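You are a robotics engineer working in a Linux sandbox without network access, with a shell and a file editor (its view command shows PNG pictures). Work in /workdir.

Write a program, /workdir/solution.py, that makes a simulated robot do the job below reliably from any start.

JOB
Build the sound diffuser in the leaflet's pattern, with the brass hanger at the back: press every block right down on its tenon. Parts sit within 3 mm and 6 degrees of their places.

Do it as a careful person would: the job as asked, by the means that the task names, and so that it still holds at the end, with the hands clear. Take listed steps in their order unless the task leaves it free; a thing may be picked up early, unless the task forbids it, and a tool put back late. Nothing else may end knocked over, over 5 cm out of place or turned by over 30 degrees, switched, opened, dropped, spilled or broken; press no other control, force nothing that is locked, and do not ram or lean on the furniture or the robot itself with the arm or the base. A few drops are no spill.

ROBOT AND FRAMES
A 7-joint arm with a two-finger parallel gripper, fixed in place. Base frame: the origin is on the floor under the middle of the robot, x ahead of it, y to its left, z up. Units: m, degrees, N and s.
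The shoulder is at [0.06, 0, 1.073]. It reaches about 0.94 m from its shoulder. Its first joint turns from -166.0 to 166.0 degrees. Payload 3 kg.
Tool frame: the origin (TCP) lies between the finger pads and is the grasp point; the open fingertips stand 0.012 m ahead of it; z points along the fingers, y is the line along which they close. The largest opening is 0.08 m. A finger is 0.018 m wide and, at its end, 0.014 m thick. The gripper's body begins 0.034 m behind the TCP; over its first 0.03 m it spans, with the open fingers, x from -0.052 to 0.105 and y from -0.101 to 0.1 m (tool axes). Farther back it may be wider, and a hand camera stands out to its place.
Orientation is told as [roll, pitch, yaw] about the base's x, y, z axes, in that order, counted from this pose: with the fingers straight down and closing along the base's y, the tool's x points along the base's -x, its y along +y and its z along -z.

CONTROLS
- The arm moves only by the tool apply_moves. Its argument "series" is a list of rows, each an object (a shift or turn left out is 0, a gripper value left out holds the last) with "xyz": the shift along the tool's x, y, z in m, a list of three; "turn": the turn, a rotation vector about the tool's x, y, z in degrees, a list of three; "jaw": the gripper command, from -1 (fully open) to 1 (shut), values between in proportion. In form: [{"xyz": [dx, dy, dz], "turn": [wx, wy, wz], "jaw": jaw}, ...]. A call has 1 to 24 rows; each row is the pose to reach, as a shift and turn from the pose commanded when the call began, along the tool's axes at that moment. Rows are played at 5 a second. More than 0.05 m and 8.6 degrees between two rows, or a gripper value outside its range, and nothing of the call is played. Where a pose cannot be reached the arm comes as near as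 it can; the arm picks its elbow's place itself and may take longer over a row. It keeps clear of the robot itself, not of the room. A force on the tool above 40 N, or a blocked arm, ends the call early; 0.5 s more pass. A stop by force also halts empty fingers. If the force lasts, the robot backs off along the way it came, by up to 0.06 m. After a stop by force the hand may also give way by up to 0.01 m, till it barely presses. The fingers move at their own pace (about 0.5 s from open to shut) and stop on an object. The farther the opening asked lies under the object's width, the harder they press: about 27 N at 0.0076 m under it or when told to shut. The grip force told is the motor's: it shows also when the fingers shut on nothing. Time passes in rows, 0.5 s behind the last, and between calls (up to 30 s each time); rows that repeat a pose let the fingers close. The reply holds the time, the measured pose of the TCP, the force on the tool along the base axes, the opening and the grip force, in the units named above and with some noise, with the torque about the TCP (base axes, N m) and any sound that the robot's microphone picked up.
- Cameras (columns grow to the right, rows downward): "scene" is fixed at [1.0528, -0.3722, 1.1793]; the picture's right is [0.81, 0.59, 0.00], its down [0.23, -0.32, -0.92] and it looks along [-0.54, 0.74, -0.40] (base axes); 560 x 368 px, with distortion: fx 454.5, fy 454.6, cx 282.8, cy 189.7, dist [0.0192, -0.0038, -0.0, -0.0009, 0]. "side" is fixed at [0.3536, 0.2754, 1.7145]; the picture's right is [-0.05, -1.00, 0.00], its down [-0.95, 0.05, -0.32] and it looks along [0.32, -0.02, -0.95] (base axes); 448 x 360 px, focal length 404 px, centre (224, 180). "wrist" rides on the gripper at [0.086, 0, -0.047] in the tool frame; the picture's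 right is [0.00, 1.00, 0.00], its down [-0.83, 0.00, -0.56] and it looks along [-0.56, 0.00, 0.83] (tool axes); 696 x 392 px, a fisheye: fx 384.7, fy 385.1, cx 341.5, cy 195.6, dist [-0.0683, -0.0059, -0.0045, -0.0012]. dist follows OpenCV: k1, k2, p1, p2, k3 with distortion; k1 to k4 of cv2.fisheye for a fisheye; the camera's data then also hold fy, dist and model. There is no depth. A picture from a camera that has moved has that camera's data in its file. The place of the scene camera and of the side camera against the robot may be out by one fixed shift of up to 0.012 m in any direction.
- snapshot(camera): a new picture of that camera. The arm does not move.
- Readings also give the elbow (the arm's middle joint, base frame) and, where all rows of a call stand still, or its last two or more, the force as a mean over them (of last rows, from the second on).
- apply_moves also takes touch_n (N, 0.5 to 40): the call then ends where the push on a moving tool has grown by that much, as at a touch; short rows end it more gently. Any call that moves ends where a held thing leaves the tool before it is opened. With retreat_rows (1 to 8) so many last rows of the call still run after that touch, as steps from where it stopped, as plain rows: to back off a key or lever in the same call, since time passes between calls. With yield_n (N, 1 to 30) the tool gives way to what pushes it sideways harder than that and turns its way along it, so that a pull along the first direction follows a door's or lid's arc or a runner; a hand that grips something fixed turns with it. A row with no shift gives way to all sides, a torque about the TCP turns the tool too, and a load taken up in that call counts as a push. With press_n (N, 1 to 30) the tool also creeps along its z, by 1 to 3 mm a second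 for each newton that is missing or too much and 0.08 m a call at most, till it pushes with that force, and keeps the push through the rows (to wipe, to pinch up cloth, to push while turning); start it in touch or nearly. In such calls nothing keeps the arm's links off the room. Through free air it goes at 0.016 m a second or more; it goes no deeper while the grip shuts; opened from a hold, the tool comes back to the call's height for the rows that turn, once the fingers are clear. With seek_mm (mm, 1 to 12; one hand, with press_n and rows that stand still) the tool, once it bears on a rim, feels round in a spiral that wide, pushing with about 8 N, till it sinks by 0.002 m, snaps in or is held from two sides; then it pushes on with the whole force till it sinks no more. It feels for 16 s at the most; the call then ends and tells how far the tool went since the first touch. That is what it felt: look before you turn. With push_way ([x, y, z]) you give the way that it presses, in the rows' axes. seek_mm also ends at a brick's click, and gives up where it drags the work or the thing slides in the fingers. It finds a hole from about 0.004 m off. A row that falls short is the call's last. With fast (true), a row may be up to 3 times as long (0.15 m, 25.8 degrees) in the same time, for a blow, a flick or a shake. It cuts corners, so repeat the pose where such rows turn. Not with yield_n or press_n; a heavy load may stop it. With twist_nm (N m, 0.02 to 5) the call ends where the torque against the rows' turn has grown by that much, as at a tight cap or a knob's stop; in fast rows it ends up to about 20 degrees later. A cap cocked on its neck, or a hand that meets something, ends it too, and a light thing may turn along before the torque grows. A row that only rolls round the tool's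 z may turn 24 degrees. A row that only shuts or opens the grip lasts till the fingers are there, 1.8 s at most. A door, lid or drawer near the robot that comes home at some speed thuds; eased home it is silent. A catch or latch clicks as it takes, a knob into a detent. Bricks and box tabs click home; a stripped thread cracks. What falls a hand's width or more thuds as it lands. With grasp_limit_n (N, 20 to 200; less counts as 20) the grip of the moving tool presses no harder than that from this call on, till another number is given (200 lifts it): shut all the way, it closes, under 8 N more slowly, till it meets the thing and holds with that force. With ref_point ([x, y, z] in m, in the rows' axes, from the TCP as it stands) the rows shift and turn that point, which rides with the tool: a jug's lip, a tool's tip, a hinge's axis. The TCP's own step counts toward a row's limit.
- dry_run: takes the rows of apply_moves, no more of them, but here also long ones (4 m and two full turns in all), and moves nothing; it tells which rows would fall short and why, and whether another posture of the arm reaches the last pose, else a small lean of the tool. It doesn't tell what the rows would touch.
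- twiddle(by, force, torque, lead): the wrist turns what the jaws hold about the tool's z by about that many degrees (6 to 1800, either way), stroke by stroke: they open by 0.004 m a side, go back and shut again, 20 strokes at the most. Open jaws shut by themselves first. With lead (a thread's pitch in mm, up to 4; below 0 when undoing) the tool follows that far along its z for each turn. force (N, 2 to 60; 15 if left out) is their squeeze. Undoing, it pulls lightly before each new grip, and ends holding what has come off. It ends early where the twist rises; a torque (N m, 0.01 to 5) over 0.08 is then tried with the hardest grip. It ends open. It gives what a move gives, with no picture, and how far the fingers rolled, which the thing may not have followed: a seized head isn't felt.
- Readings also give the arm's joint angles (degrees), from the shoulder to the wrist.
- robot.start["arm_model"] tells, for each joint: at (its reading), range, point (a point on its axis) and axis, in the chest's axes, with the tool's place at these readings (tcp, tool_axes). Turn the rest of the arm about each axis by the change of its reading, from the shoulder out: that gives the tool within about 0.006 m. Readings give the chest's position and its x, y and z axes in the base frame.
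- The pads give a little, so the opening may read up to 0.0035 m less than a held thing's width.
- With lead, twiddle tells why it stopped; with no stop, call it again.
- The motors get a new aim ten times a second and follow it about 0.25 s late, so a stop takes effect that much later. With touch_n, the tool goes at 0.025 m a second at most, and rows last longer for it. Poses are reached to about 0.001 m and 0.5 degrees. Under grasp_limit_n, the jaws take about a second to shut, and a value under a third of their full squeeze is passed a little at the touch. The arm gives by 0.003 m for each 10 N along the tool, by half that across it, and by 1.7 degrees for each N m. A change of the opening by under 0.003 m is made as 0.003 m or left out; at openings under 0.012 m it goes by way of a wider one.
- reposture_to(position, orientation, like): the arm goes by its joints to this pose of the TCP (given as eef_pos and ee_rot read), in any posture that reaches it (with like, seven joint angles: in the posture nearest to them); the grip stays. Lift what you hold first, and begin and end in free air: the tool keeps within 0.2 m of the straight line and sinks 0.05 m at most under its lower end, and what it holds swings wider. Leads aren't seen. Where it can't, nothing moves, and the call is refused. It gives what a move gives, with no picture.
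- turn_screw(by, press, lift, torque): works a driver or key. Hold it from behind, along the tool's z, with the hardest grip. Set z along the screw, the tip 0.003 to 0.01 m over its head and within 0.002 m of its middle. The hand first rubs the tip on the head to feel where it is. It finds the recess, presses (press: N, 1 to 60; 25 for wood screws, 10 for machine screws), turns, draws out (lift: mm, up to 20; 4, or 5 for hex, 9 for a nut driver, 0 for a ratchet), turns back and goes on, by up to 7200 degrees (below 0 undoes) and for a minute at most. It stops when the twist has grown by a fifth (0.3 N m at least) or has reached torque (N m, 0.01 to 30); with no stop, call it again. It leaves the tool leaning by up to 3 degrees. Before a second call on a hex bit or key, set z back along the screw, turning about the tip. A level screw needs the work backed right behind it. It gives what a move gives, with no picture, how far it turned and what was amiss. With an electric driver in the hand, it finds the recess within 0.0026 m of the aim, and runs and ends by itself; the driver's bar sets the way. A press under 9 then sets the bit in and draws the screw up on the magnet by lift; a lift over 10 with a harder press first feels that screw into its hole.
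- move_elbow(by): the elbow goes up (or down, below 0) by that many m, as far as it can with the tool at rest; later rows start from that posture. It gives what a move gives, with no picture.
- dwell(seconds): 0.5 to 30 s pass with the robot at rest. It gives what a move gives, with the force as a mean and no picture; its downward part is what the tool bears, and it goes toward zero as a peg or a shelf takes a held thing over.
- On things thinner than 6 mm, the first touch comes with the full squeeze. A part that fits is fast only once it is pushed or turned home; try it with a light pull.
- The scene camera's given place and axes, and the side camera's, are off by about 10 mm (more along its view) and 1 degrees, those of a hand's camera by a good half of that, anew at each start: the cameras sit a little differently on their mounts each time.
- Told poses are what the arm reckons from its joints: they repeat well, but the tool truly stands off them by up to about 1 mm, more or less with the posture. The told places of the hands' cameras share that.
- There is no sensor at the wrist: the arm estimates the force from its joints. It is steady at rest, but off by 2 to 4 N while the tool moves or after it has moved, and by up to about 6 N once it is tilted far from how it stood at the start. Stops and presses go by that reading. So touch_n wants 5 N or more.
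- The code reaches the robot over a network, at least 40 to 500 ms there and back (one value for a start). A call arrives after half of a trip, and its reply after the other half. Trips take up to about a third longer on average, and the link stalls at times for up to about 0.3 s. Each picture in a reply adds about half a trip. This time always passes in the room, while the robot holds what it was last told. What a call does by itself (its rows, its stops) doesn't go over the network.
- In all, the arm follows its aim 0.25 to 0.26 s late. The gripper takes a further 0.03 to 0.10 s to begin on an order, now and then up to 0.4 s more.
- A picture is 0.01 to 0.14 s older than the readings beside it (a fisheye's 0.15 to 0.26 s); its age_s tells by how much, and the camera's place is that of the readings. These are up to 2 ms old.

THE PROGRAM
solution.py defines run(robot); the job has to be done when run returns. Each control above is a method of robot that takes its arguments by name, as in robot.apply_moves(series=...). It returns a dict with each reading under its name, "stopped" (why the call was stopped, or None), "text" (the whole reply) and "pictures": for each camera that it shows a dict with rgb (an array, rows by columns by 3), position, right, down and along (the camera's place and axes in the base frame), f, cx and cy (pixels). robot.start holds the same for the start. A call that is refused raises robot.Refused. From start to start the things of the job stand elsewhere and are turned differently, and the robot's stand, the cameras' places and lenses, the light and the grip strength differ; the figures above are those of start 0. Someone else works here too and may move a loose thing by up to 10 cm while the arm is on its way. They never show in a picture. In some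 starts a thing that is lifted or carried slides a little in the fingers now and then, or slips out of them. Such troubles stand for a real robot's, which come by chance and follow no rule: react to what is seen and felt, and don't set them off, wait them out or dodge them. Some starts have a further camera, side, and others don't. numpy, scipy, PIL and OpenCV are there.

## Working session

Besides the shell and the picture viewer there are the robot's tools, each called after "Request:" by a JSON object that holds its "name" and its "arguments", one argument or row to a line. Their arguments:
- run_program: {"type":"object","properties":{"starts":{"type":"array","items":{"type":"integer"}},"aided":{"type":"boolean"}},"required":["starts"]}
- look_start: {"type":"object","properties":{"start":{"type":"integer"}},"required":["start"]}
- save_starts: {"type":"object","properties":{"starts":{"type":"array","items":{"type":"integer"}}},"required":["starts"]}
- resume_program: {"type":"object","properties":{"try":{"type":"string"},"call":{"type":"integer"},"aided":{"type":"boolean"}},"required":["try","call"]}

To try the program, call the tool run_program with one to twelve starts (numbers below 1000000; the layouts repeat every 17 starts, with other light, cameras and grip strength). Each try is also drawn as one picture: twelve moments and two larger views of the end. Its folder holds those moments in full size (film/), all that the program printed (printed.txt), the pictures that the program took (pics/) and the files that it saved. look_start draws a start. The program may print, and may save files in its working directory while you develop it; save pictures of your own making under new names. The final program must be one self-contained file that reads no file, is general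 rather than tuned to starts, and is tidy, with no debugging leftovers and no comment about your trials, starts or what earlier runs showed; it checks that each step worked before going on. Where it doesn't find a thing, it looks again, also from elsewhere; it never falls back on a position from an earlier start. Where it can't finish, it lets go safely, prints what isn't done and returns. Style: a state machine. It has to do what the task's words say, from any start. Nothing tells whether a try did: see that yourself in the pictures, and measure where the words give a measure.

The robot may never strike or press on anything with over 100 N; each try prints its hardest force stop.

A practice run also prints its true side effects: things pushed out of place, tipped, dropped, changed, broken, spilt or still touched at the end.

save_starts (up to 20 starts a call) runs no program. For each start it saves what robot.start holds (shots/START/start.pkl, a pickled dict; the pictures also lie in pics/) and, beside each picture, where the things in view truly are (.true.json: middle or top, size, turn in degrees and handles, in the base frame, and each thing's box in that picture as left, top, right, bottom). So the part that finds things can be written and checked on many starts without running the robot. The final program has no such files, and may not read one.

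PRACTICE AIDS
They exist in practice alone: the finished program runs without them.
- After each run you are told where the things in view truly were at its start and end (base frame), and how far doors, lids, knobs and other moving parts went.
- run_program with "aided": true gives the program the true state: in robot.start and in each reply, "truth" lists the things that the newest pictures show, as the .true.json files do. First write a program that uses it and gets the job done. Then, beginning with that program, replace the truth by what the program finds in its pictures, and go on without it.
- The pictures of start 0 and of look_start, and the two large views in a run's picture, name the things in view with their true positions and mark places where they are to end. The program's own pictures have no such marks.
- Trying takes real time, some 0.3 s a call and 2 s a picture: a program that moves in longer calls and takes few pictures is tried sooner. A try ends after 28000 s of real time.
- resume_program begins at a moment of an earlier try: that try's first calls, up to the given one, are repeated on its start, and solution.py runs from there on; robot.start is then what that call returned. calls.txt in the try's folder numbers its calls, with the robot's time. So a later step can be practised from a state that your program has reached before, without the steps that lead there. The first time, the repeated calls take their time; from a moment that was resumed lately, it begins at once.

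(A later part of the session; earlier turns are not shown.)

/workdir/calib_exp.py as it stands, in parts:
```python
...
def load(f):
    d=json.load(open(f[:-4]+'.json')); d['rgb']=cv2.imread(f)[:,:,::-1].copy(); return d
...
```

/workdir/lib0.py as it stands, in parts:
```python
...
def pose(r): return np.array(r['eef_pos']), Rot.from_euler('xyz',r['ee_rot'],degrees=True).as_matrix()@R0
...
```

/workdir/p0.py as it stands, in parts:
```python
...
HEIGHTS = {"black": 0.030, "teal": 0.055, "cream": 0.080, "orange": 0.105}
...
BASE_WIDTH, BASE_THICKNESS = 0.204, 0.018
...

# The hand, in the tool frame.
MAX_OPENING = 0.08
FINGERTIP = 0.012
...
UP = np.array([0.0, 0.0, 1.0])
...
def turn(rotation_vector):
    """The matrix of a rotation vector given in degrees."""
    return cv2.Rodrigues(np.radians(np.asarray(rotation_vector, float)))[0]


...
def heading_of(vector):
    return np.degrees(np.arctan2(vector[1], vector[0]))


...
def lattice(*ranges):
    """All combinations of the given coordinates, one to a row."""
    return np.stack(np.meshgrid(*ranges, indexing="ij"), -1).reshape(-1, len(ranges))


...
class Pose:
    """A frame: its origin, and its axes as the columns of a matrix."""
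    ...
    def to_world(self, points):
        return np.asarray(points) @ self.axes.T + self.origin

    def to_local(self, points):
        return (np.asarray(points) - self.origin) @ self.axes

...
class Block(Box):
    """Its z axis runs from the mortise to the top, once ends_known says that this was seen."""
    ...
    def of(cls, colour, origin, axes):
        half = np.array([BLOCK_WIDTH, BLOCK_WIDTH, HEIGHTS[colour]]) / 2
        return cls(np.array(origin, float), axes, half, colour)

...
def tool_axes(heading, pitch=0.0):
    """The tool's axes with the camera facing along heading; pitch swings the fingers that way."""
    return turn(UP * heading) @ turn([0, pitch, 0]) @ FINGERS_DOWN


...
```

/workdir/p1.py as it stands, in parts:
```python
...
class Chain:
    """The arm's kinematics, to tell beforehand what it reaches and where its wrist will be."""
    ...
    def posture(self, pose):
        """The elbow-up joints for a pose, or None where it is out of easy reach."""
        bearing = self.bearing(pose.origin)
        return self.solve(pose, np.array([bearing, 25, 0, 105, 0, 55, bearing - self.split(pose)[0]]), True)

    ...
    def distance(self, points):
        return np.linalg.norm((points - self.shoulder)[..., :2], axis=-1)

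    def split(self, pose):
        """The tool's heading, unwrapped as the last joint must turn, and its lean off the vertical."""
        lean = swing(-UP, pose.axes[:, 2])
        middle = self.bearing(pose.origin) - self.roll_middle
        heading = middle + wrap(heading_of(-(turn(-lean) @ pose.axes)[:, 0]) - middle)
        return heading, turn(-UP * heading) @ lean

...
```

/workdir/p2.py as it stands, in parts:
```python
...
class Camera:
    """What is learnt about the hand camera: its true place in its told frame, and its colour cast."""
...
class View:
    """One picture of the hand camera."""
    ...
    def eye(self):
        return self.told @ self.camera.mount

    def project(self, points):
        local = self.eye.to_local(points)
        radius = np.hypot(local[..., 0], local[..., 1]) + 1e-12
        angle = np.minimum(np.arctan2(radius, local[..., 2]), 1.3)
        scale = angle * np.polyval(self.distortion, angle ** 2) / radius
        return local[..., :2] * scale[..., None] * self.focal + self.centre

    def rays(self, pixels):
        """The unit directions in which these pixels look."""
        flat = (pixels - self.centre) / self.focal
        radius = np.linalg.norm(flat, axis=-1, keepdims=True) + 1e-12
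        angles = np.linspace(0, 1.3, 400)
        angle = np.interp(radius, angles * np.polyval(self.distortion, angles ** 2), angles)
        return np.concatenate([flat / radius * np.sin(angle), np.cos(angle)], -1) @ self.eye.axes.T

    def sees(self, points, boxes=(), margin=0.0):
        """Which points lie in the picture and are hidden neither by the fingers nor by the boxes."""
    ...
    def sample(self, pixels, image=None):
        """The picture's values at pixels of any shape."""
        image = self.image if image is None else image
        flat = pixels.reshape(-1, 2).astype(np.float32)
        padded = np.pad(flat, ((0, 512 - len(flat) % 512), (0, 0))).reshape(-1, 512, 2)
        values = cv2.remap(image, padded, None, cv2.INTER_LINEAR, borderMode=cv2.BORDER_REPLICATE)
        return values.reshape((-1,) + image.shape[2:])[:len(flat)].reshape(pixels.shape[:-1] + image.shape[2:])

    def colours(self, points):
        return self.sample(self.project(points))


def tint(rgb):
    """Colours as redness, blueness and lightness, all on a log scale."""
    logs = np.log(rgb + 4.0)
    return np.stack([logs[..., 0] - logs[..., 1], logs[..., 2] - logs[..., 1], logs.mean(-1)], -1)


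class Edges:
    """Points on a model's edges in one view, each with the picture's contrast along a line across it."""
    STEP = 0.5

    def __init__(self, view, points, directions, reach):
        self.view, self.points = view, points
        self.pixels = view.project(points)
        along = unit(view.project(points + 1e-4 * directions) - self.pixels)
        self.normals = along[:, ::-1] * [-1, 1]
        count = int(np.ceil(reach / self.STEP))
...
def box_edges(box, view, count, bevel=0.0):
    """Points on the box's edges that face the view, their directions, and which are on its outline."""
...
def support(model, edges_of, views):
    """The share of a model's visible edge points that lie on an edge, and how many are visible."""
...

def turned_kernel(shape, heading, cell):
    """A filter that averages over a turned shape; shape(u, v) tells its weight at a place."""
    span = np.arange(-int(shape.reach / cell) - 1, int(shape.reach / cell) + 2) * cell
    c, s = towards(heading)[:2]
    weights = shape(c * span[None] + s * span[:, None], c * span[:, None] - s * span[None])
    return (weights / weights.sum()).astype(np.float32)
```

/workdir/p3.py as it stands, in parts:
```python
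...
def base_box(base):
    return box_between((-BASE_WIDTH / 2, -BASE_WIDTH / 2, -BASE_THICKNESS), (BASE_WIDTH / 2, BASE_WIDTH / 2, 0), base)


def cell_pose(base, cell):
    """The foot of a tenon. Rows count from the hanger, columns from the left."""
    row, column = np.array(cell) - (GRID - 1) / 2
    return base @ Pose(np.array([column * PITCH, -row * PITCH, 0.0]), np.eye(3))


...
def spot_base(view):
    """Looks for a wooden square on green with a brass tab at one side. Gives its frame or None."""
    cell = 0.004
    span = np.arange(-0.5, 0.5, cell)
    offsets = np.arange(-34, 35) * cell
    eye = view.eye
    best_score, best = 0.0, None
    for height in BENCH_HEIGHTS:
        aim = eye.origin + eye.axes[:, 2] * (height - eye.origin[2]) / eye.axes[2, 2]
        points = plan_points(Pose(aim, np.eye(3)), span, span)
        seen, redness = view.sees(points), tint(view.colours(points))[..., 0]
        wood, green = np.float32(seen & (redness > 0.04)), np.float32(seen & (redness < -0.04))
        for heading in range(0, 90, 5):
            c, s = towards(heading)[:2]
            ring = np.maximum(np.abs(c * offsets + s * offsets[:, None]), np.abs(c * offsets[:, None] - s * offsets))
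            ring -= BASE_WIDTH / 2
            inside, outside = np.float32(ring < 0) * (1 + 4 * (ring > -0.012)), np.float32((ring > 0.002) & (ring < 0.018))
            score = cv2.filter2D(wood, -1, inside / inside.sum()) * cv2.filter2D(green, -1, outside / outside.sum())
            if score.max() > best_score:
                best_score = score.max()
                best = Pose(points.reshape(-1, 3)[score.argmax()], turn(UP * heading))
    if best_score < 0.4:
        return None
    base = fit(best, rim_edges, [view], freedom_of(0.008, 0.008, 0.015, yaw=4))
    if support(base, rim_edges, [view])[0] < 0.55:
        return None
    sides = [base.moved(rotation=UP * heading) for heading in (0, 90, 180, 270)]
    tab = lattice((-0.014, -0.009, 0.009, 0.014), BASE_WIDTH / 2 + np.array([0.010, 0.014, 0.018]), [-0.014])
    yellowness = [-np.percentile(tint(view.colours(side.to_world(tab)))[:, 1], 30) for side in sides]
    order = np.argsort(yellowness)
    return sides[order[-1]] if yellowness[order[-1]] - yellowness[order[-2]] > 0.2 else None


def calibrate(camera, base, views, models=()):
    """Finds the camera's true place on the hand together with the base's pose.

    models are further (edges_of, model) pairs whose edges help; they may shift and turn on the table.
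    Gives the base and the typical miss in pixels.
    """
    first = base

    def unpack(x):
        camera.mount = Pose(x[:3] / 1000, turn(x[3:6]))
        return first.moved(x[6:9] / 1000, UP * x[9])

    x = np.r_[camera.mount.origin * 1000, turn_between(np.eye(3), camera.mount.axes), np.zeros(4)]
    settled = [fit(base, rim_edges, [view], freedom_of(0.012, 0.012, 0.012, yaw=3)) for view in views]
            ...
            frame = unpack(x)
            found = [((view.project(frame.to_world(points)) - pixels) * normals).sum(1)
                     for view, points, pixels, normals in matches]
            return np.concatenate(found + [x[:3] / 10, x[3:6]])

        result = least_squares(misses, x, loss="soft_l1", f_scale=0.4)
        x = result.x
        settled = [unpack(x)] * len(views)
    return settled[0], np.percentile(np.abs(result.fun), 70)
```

View /workdir/v/s3.png

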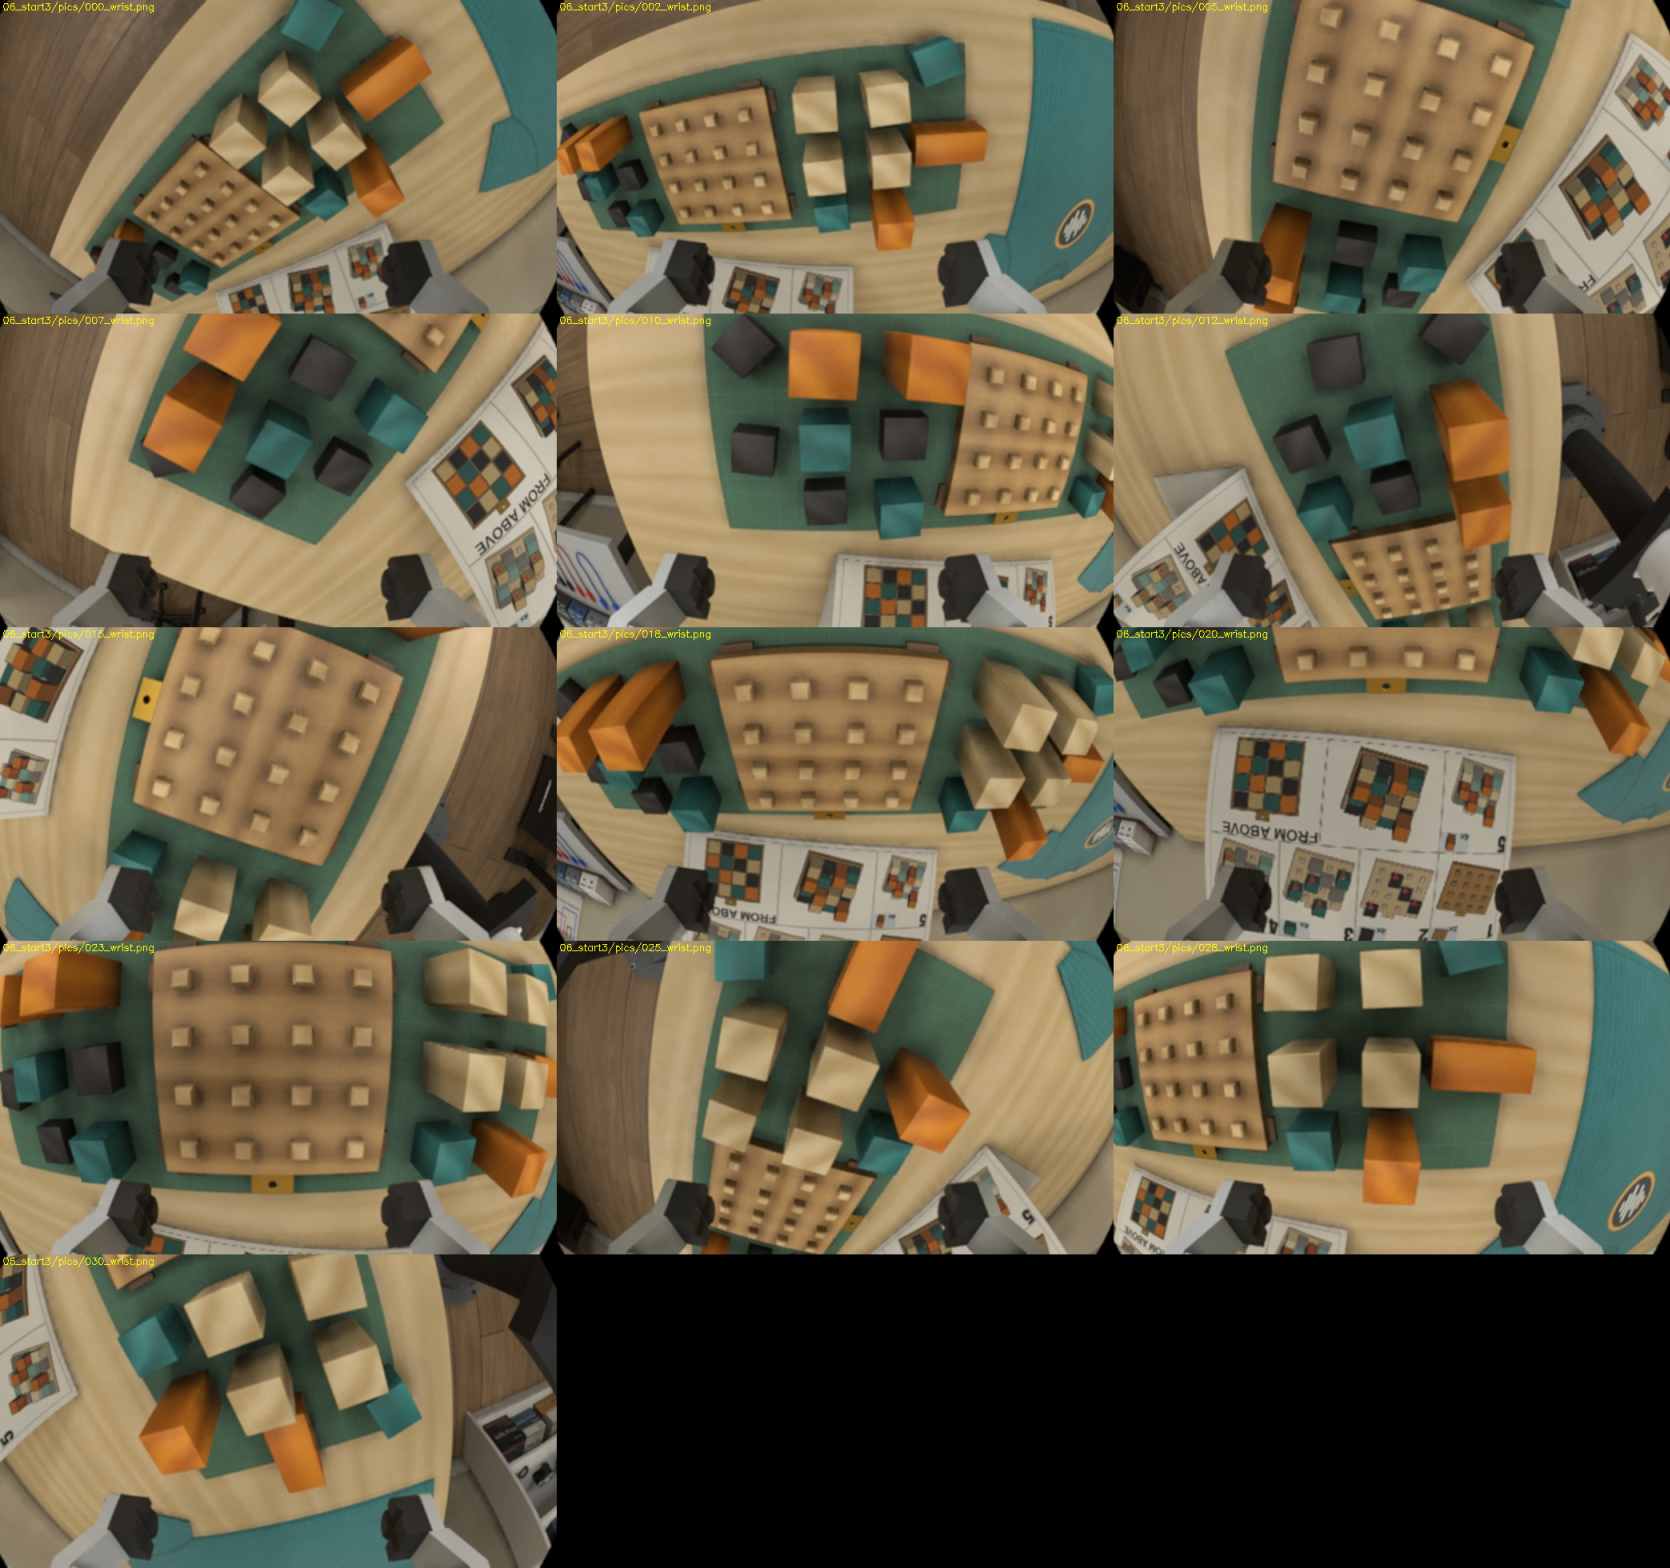

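```bash
cd /workdir
cat > dev.py <<'E'
import pickle,json,glob,os,sys,time
for _p in sorted(glob.glob('/workdir/p[0-9].py')): exec(compile(open(_p).read(),_p,'exec'),globals())
np.set_printoptions(precision=4,suppress=True,linewidth=170)
def survey(n,run='006'):
    f=glob.glob(f'/workdir/runs/*_start{n}/survey.pkl')[0]
    d=pickle.load(open(f,'rb')); cam=Camera()
    views=[View(p,cam,Pose(o,a),op) for p,o,a,op in d['rec']]
    c=f'/tmp/cal{n}.pkl'
    if not os.path.exists(c):
        base,miss=calibrate(cam,Pose(*d['base']),views); pickle.dump((base.origin,base.axes,cam.mount.origin,cam.mount.axes),open(c,'wb'))
    a,b,c,e=pickle.load(open(c,'rb')); cam.mount=Pose(c,e)
    return d['start'],cam,views,Pose(a,b)
def things(n):
    seen=[]
    for f in glob.glob(f'/workdir/shots/{n%17}/pics/000_*.true.json'):
        for t in json.load(open(f))['things']:
            if not any(np.allclose(t['centre'],s['centre'],atol=.003) for s in seen): seen.append(t)
    return seen
E
python3 - <<'E'
exec(open('/workdir/dev.py').read())
for n in (1,7,11):
    for t in things(n):
        if t['tilt']: print(n,{k:v for k,v in t.items() if k!='box'})
for n in range(9):
    st,cam,views,base=survey(n); ch=Chain(st)
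    H=heading_of(base.axes[:,1])
    r=[[sum(ch.posture(Pose(cell_pose(base,(i,j)).origin+UP*z,tool_axes(H+k))) is not None for k in (0,90,180,270)) for i,j in ((0,0),(0,1),(0,2),(0,3))] for z in (.021,.2)]
    print(n,base.origin,round(H,1),ch.shoulder,round(ch.distance(base.origin),3),r,sum(t['tilt']>20 for t in things(n)))
E
```

```text
1 {'name': 'orange block', 'centre': [0.494, 0.591, 0.77], 'size': [0.045, 0.045, 0.105], 'yaw': 115.0, 'tilt': 90, 'foot_top_z': [0.748, 0.793]}
1 {'name': 'teal block', 'centre': [0.319, 0.51, 0.77], 'size': [0.045, 0.045, 0.055], 'yaw': -129.0, 'tilt': 90, 'foot_top_z': [0.748, 0.793]}
1 {'name': 'cream block', 'centre': [0.446, 0.523, 0.77], 'size': [0.045, 0.045, 0.08], 'yaw': 94.0, 'tilt': 90, 'foot_top_z': [0.748, 0.793]}
7 {'name': 'orange block', 'centre': [0.352, 0.548, 0.77], 'size': [0.045, 0.045, 0.105], 'yaw': -86.0, 'tilt': 90, 'foot_top_z': [0.748, 0.793]}
7 {'name': 'teal block', 'centre': [0.774, 0.294, 0.767], 'size': [0.045, 0.045, 0.055], 'yaw': 45.0, 'tilt': 84, 'foot_top_z': [0.74, 0.794]}
11 {'name': 'orange block', 'centre': [0.342, 0.547, 0.77], 'size': [0.045, 0.045, 0.105], 'yaw': 160.0, 'tilt': 90, 'foot_top_z': [0.748, 0.793]}
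11 {'name': 'teal block', 'centre': [0.242, 0.453, 0.77], 'size': [0.045, 0.045, 0.055], 'yaw': 149.0, 'tilt': 90, 'foot_top_z': [0.748, 0.793]}
11 {'name': 'teal block', 'centre': [0.561, 0.51, 0.767], 'size': [0.045, 0.045, 0.055], 'yaw': 31.0, 'tilt': 90, 'foot_top_z': [0.74, 0.793]}
0 [0.6552 0.3285 0.7653] 45.0 [0.06   0.     1.0732] 0.68 [[4, 4, 4, 4], [4, 4, 4, 4]] 0
1 [0.6177 0.3633 0.7643] 45.1 [0.0601 0.0001 1.0731] 0.665 [[4, 4, 4, 4], [4, 4, 4, 4]] 3
2 [0.5847 0.3296 0.7655] 45.0 [0.0601 0.     1.073 ] 0.62 [[4, 4, 4, 4], [4, 4, 4, 4]] 5
3 [0.6526 0.2563 0.7642] 45.0 [0.0601 0.     1.0729] 0.646 [[4, 4, 4, 3], [4, 4, 4, 3]] 2
4 [0.4768 0.2919 0.765 ] 44.9 [ 0.0601 -0.0001  1.073 ] 0.509 [[4, 4, 4, 4], [4, 4, 4, 4]] 3
5 [0.6177 0.3646 0.7655] 45.0 [0.06   0.0001 1.0732] 0.666 [[4, 4, 4, 4], [4, 4, 4, 4]] 3
6 [0.5846 0.2598 0.7643] 45.1 [0.0599 0.0001 1.073 ] 0.585 [[4, 4, 4, 4], [4, 4, 4, 4]] 2
7 [0.5489 0.2926 0.7648] 45.0 [0.0599 0.0001 1.073 ] 0.57 [[4, 4, 4, 4], [4, 4, 4, 4]] 2
8 [0.5124 0.2568 0.7645] 45.0 [ 0.0599 -0.0001  1.0728] 0.52 [[4, 4, 4, 4], [4, 4, 4, 4]] 3
```

```bash
cd /workdir && cat >> dev.py <<'E'
def truth_blocks(n,views=None):
    out=[]
    for t in things(n):
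        col=t['name'].split()[0]
        if col not in HEIGHTS: continue
        if t['tilt']<20: out.append(Block.of(col,t['centre'],turn(UP*t['yaw'])))
        else:
            c=[Block.of(col,t['centre'],turn(UP*(t['yaw']+k))@turn([0,90,0])) for k in (0,90)]
            if views:
                e=lambda b,v:(lambda p,d,o:(p[v.sees(p)],d[v.sees(p)],np.ones(v.sees(p).sum())))(*box_edges(b,v,8))
                s=[support(b,e,views)[0] for b in c]; c=[c[int(np.argmax(s))]]
            out.append(c[0])
    return out
def draw(view,boxes,scale=1,col=(255,255,0)):
    im=cv2.resize(np.clip(view.image,0,255).astype(np.uint8),None,fx=scale,fy=scale,interpolation=cv2.INTER_CUBIC)
    for b in boxes:
        p,_,_=box_edges(b,view,14); p=p[view.sees(p,[o for o in boxes if o is not b])]
        for x,y in (view.project(p)+.5)*scale-.5: cv2.circle(im,(int(round(x)),int(round(y))),0 if scale<1.5 else 1,col,-1)
    return im
def save(name,ims,cols=3,scale=1):
    h=max(i.shape[0] for i in ims);w=max(i.shape[1] for i in ims);rows=-(-len(ims)//cols)
    S=np.zeros((rows*h,cols*w,3),np.uint8)
    for k,i in enumerate(ims): S[k//cols*h:k//cols*h+i.shape[0],k%cols*w:k%cols*w+i.shape[1]]=i
    if scale!=1:S=cv2.resize(S,None,fx=scale,fy=scale,interpolation=cv2.INTER_AREA if scale<1 else cv2.INTER_CUBIC)
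    cv2.imwrite('/workdir/v/'+name+'.png',S[...,::-1])
E
python3 - <<'E'
exec(open('/workdir/dev.py').read())
import matplotlib; matplotlib.use('Agg'); import matplotlib.pyplot as plt
fig,ax=plt.subplots(2,2,figsize=(16,13))
C=dict(black='k',teal='c',cream='y',orange='r',mat='g',table='m',board='b')
for n in range(9):
    st,cam,views,base=survey(n); B=truth_blocks(n,views); S={k:[] for k in C}; per=[]
    for v in views:
        for b in B:
            rng=np.random.default_rng(0)
            for k in range(3):
                for s in (-1,1):
                    if s*b.to_local(v.eye.origin)[k]<b.half[k]+.04: continue
                    p=rng.uniform(-.8,.8,(4,3))*b.half; p[:,k]=s*b.half[k]; p=b.to_world(p)
                    ok=v.sees(p,[o for o in B if o is not b]+[base_box(base)],.004)
                    S[b.colour].append(tint(v.colours(p[ok])))
        for k,(lo,hi) in dict(mat=((-.34,-.115,-.018),(.34,.09,-.018)),table=((-.3,-.19,-.026),(.3,-.145,-.026)),board=((-.09,-.09,0),(.09,.09,0))).items():
            p=base.to_world(np.random.uniform(lo,hi,(60,3))); ok=v.sees(p,B+([base_box(base)] if k!='board' else []),.008)
            S[k].append(tint(v.colours(p[ok])))
        if len(S['board'][-1])>30: per.append(np.median(S['board'][-1],0)[2].round(2))
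    S={k:np.vstack(s) for k,s in S.items()}
    ref=np.median(S['board'],0)
    print(n,'board',ref,'mat',np.median(S['mat'],0),'diff',np.median(S['mat'],0)-ref,'table',np.median(S['table'],0)-ref,np.ptp(per))
    for k,s in S.items():
        s=s[::3]
        ax[0,0].plot(s[:,0],s[:,1],C[k]+'.',ms=1);ax[0,1].plot(s[:,0],s[:,2],C[k]+'.',ms=1)
        s=s-ref; ax[1,0].plot(s[:,0],s[:,1],C[k]+'.',ms=1);ax[1,1].plot(s[:,0],s[:,2],C[k]+'.',ms=1)
for a in ax.flat:a.grid()
plt.tight_layout();plt.savefig('v/col.png',dpi=80)
E
```

```text
Traceback (most recent call last):
  File "<stdin>", line 2, in <module>
ModuleNotFoundError: No module named 'matplotlib'
```

View /workdir/v/col.png

```text
The path /workdir/v/col.png does not exist. Please provide a valid path.
```

```bash
cd /workdir && cat >> dev.py <<'E'
def scatter(groups,xr,yr,size=600,tick=.25):
    im=np.full((size,size,3),255,np.uint8)
    X=lambda x:((x-xr[0])/(xr[1]-xr[0])*size).astype(int); Y=lambda y:(size-(y-yr[0])/(yr[1]-yr[0])*size).astype(int)
    for x in np.arange(np.ceil(xr[0]/tick)*tick,xr[1],tick): cv2.line(im,(X(x),0),(X(x),size),(220,220,220)); cv2.putText(im,'%.2f'%x,(X(x),size-4),0,.35,(0,0,0))
    for y in np.arange(np.ceil(yr[0]/tick)*tick,yr[1],tick): cv2.line(im,(0,Y(y)),(size,Y(y)),(220,220,220)); cv2.putText(im,'%.2f'%y,(2,Y(y)),0,.35,(0,0,0))
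    for x,y,c in groups:
        a,b=X(x),Y(y); ok=(a>=0)&(a<size)&(b>=0)&(b<size); im[b[ok],a[ok]]=c
    return im
E
cat > t_col.py <<'E'
exec(open('/workdir/dev.py').read())
C=dict(table=(255,0,255),board=(0,0,255),mat=(0,160,0),black=(0,0,0),teal=(0,200,220),cream=(190,170,0),orange=(255,60,0))
A={k:[] for k in C}
for n in range(9):
    st,cam,views,base=survey(n); B=truth_blocks(n,views); S={k:[] for k in C}; per=[]
    for v in views:
        for b in B:
            for k in range(3):
                for s in (-1,1):
                    if s*b.to_local(v.eye.origin)[k]<b.half[k]+.04: continue
                    p=np.random.uniform(-.8,.8,(6,3))*b.half; p[:,k]=s*b.half[k]; p=b.to_world(p)
                    ok=v.sees(p,[o for o in B if o is not b]+[base_box(base)],.004)
                    if ok.any(): S[b.colour].append(tint(v.colours(p[ok])))
        for k,(lo,hi) in dict(mat=((-.34,-.115,-.018),(.34,.09,-.018)),table=((-.3,-.19,-.026),(.3,-.145,-.026)),board=((-.09,-.09,0),(.09,.09,0))).items():
            p=base.to_world(np.random.uniform(lo,hi,(80,3))); ok=v.sees(p,B+([base_box(base)] if k!='board' else []),.008)
            if ok.any(): S[k].append(tint(v.colours(p[ok])))
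            if k=='board' and ok.sum()>60: per.append(np.median(S['board'][-1],0)[2].round(2))
    S={k:np.vstack(s) for k,s in S.items()}
    ref=np.median(S['board'],0)
    print(n,'board',ref,'mat',np.median(S['mat'],0)-ref,'table',np.median(S['table'],0)-ref,'orange',np.median(S['orange'],0)-ref,np.ptp(per))
    for k,s in S.items(): A[k].append(np.c_[s,s-ref])
A={k:np.vstack(s) for k,s in A.items()}
save('col',[scatter([(s[:,i],s[:,j],C[k]) for k,s in A.items()],xr,yr) for i,j,xr,yr in ((0,1,(-1.5,1.2),(-1.8,.6)),(0,2,(-1.5,1.2),(2,5.7)),(3,4,(-1.8,.9),(-1.4,1)),(3,5,(-1.8,.9),(-2.7,1)))],2)
pickle.dump(A,open('/tmp/cols.pkl','wb'))
E
python3 t_col.py
```

```text
0 board [ 0.2585 -0.4212  4.7169] mat [-0.5044  0.1874 -0.5601] table [-0.1018  0.1196  0.3253] orange [ 0.2555 -0.5024 -0.3159] 0.21000004
1 board [ 0.2183 -0.3948  4.6789] mat [-0.5086  0.1976 -0.5148] table [-0.1035  0.1321  0.3535] orange [ 0.277  -0.5049 -0.3057] 0.13999987
2 board [ 0.2723 -0.427   4.6026] mat [-0.5118  0.1945 -0.6051] table [-0.1037  0.1286  0.3087] orange [ 0.271  -0.5507 -0.3702] 0.17999983
3 board [ 0.2423 -0.4091  4.7316] mat [-0.5036  0.1852 -0.5697] table [-0.1     0.1151  0.2816] orange [ 0.2589 -0.5183 -0.2628] 0.23000002
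4 board [ 0.1993 -0.3475  4.6299] mat [-0.5181  0.1867 -0.572 ] table [-0.0952  0.1443  0.3501] orange [ 0.276  -0.5464 -0.3908] 0.28999996
5 board [ 0.2918 -0.4343  4.5842] mat [-0.5168  0.186  -0.5135] table [-0.106   0.117   0.3125] orange [ 0.2688 -0.537  -0.4485] 0.25999975
6 board [ 0.2166 -0.3487  4.6961] mat [-0.5124  0.1799 -0.5143] table [-0.1005  0.1142  0.2945] orange [ 0.2743 -0.5229 -0.4592] 0.15999985
7 board [ 0.2559 -0.4602  4.8467] mat [-0.4891  0.1836 -0.4822] table [-0.0888  0.1512  0.3164] orange [ 0.2723 -0.5268 -0.4516] 0.099999905
8 board [ 0.4013 -0.5288  4.6389] mat [-0.4946  0.1762 -0.6235] table [-0.1023  0.1089  0.2615] orange [ 0.2682 -0.519  -0.3088] 0.17999983
```

View /workdir/v/col.png

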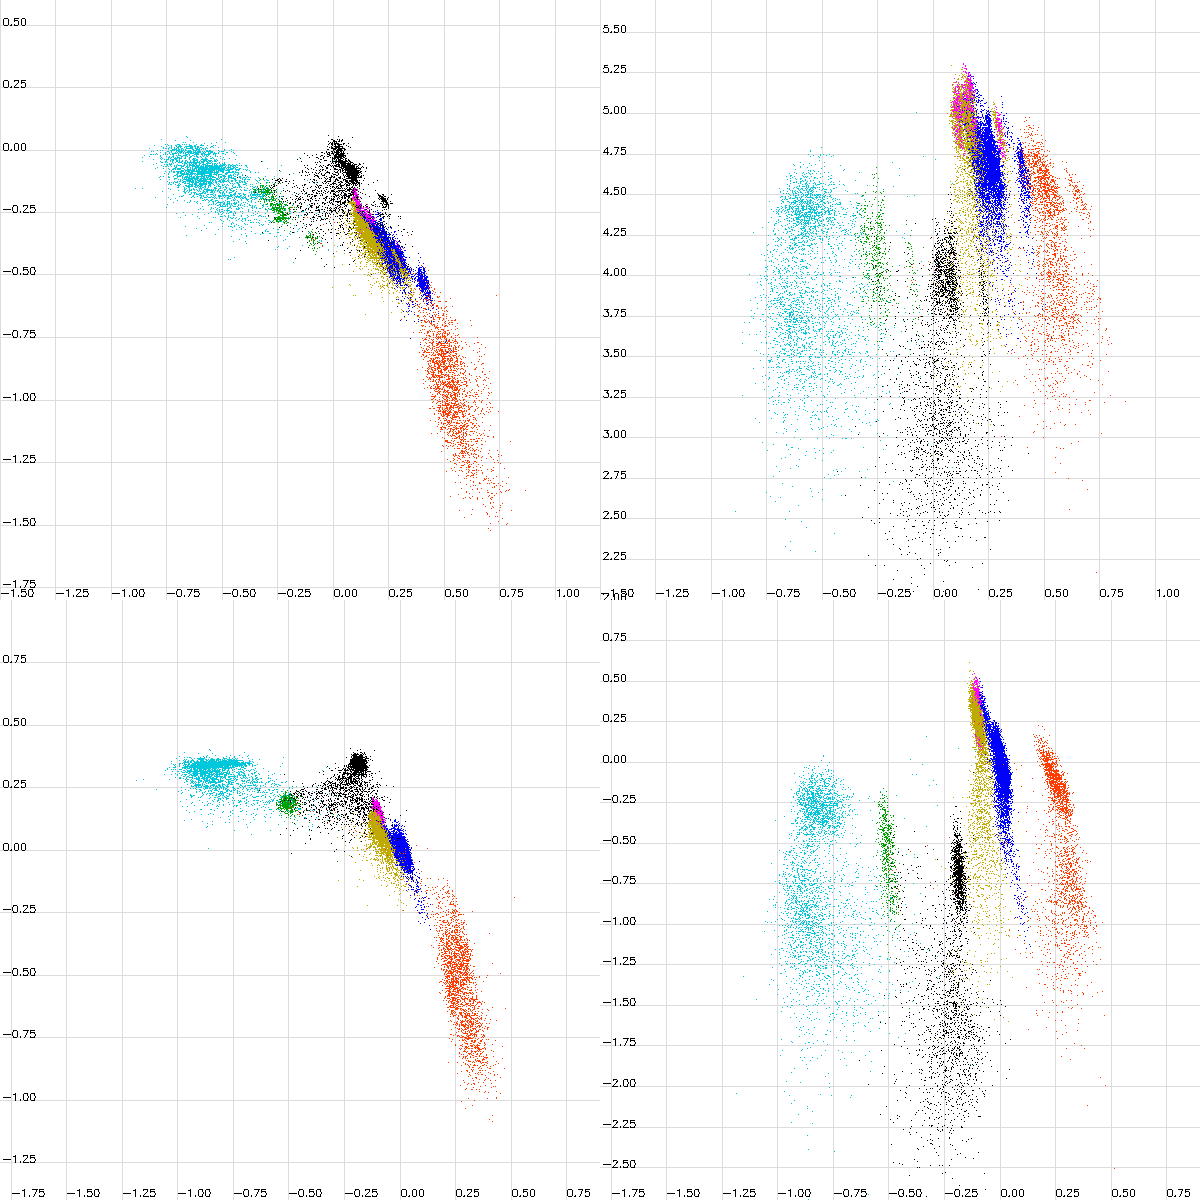

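```bash
cd /workdir && python3 - <<'E'
import re
s=open('p2.py').read()
s=s[:s.index('def turned_kernel')].rstrip()+'\n'
s=s.replace('''    def colours(self, points):
        return self.sample(self.project(points))
''','''    def tints(self, points):
        """The colours at these points, against that of the base once it is known."""
        return tint(self.sample(self.project(points))) - self.camera.cast
''')
s=s.replace('''class Edges:
''','''def looks_like(tints, name):
    """Which of the tints are nearer to this material's than to any other's."""
    middles, spreads = np.array(list(TINTS.values()), np.float32).transpose(1, 0, 2)
    distances = (((tints[..., None, :] - middles) / spreads) ** 2).sum(-1)
    index = list(TINTS).index(name)
    return ((distances + 2 * np.log(spreads).sum(-1)).argmin(-1) == index) & (distances[..., index] < 25)


class Edges:
''')
open('p2.py','w').write(s)
s=open('p0.py').read()
s=s.replace('''
# The hand, in''','''
# Redness, blueness and lightness against the base's wood, and their spreads. All bare wood is "cream".
TINTS = {"black": ((-0.22, 0.30, -1.25), (0.08, 0.08, 0.55)),
         "teal": ((-0.82, 0.31, -0.70), (0.13, 0.07, 0.60)),
         "cream": ((-0.07, 0.06, 0.00), (0.06, 0.10, 0.55)),
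         "orange": ((0.28, -0.52, -0.50), (0.08, 0.24, 0.60)),
         "mat": ((-0.51, 0.19, -0.55), (0.04, 0.04, 0.35)),
         "paper": ((-0.22, 0.36, 0.30), (0.04, 0.06, 0.25))}

# The hand, in''')
open('p0.py','w').write(s)
s=open('p3.py').read()
s=s.replace('''        seen, redness = view.sees(points), tint(view.colours(points))[..., 0]
        wood, green = np.float32(seen & (redness > 0.04)), np.float32(seen & (redness < -0.04))
''','''        seen, redness = view.sees(points), view.tints(points)[..., 0] - wood_redness
        wood, green = np.float32(seen & (redness > -0.16)), np.float32(seen & (redness < -0.24))
''').replace('''    best_score, best = 0.0, None
''','''    wood_redness = np.percentile(view.tints(eye.origin + view.rays(lattice(*map(np.arange, view.size))[::50]))[:, 0], 65)
    best_score, best = 0.0, None
''').replace("tint(view.colours(side.to_world(tab)))","view.tints(side.to_world(tab))")
s=s.replace('''def calibrate(camera, base, views, models=()):
    """Finds the camera's true place on the hand together with the base's pose.

    models are further (edges_of, model) pairs whose edges help; they may shift and turn on the table.
    Gives the base and the typical miss in pixels.
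    """''','''def calibrate(camera, base, views):
    """Finds the camera's true place on the hand, and its colour cast, together with the base's pose.

    Gives the base and the typical miss in pixels.
    """''').replace('''    return settled[0], np.perc''','''    board = settled[0].to_world(lattice(*[np.linspace(-0.44, 0.44, 15) * BASE_WIDTH] * 2, [0]))
    camera.cast = camera.cast + np.median(np.vstack([view.tints(board)[view.sees(board)] for view in views]), 0)
    return settled[0], np.perc''')
open('p3.py','w').write(s)
s=open('dev.py').read()
s=s.replace("cam.mount.origin,cam.mount.axes),open","cam.mount.origin,cam.mount.axes,cam.cast),open").replace("a,b,c,e=pickle.load(open(c,'rb')); cam.mount=Pose(c,e)","a,b,c,e,cam.cast=pickle.load(open(c,'rb')); cam.mount=Pose(c,e)")
open('dev.py','w').write(s)
E
rm -f /tmp/cal*.pkl
cat > t_lab.py <<'E'
exec(open('/workdir/dev.py').read())
C=dict(black=(60,0,90),teal=(0,200,220),cream=(230,210,120),orange=(255,60,0),mat=(0,130,0),paper=(255,255,255))
ims=[]
for n,k in ((2,10),(7,3),(8,9),(4,7)):
    st,cam,views,base=survey(n); v=views[k]
    t=tint(v.image)-cam.cast; im=np.full(v.image.shape,128,np.uint8)
    for name,c in C.items(): im[looks_like(t,name)]=c
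    ims+=[draw(v,truth_blocks(n,views)),im]
save('lab',ims,2)
for n in range(9):
    st,cam,views,base=survey(n); c2=Camera(); v=views[0]; v.camera=c2
    b=spot_base(v); print(n,None if b is None else (b.origin-base.origin))
E
python3 t_lab.py
```

```text
0 [0.0008 0.0038 0.0043]
1 [-0.0001  0.0005  0.0087]
2 [ 0.0039 -0.0042  0.0067]
3 [-0.0041 -0.006   0.0003]
4 [ 0.002  -0.0018  0.0116]
5 [ 0.0038  0.0024 -0.0046]
6 [-0.0025 -0.0043  0.0133]
7 [ 0.0039 -0.002   0.0013]
8 [ 0.0009 -0.0001 -0.007 ]
```

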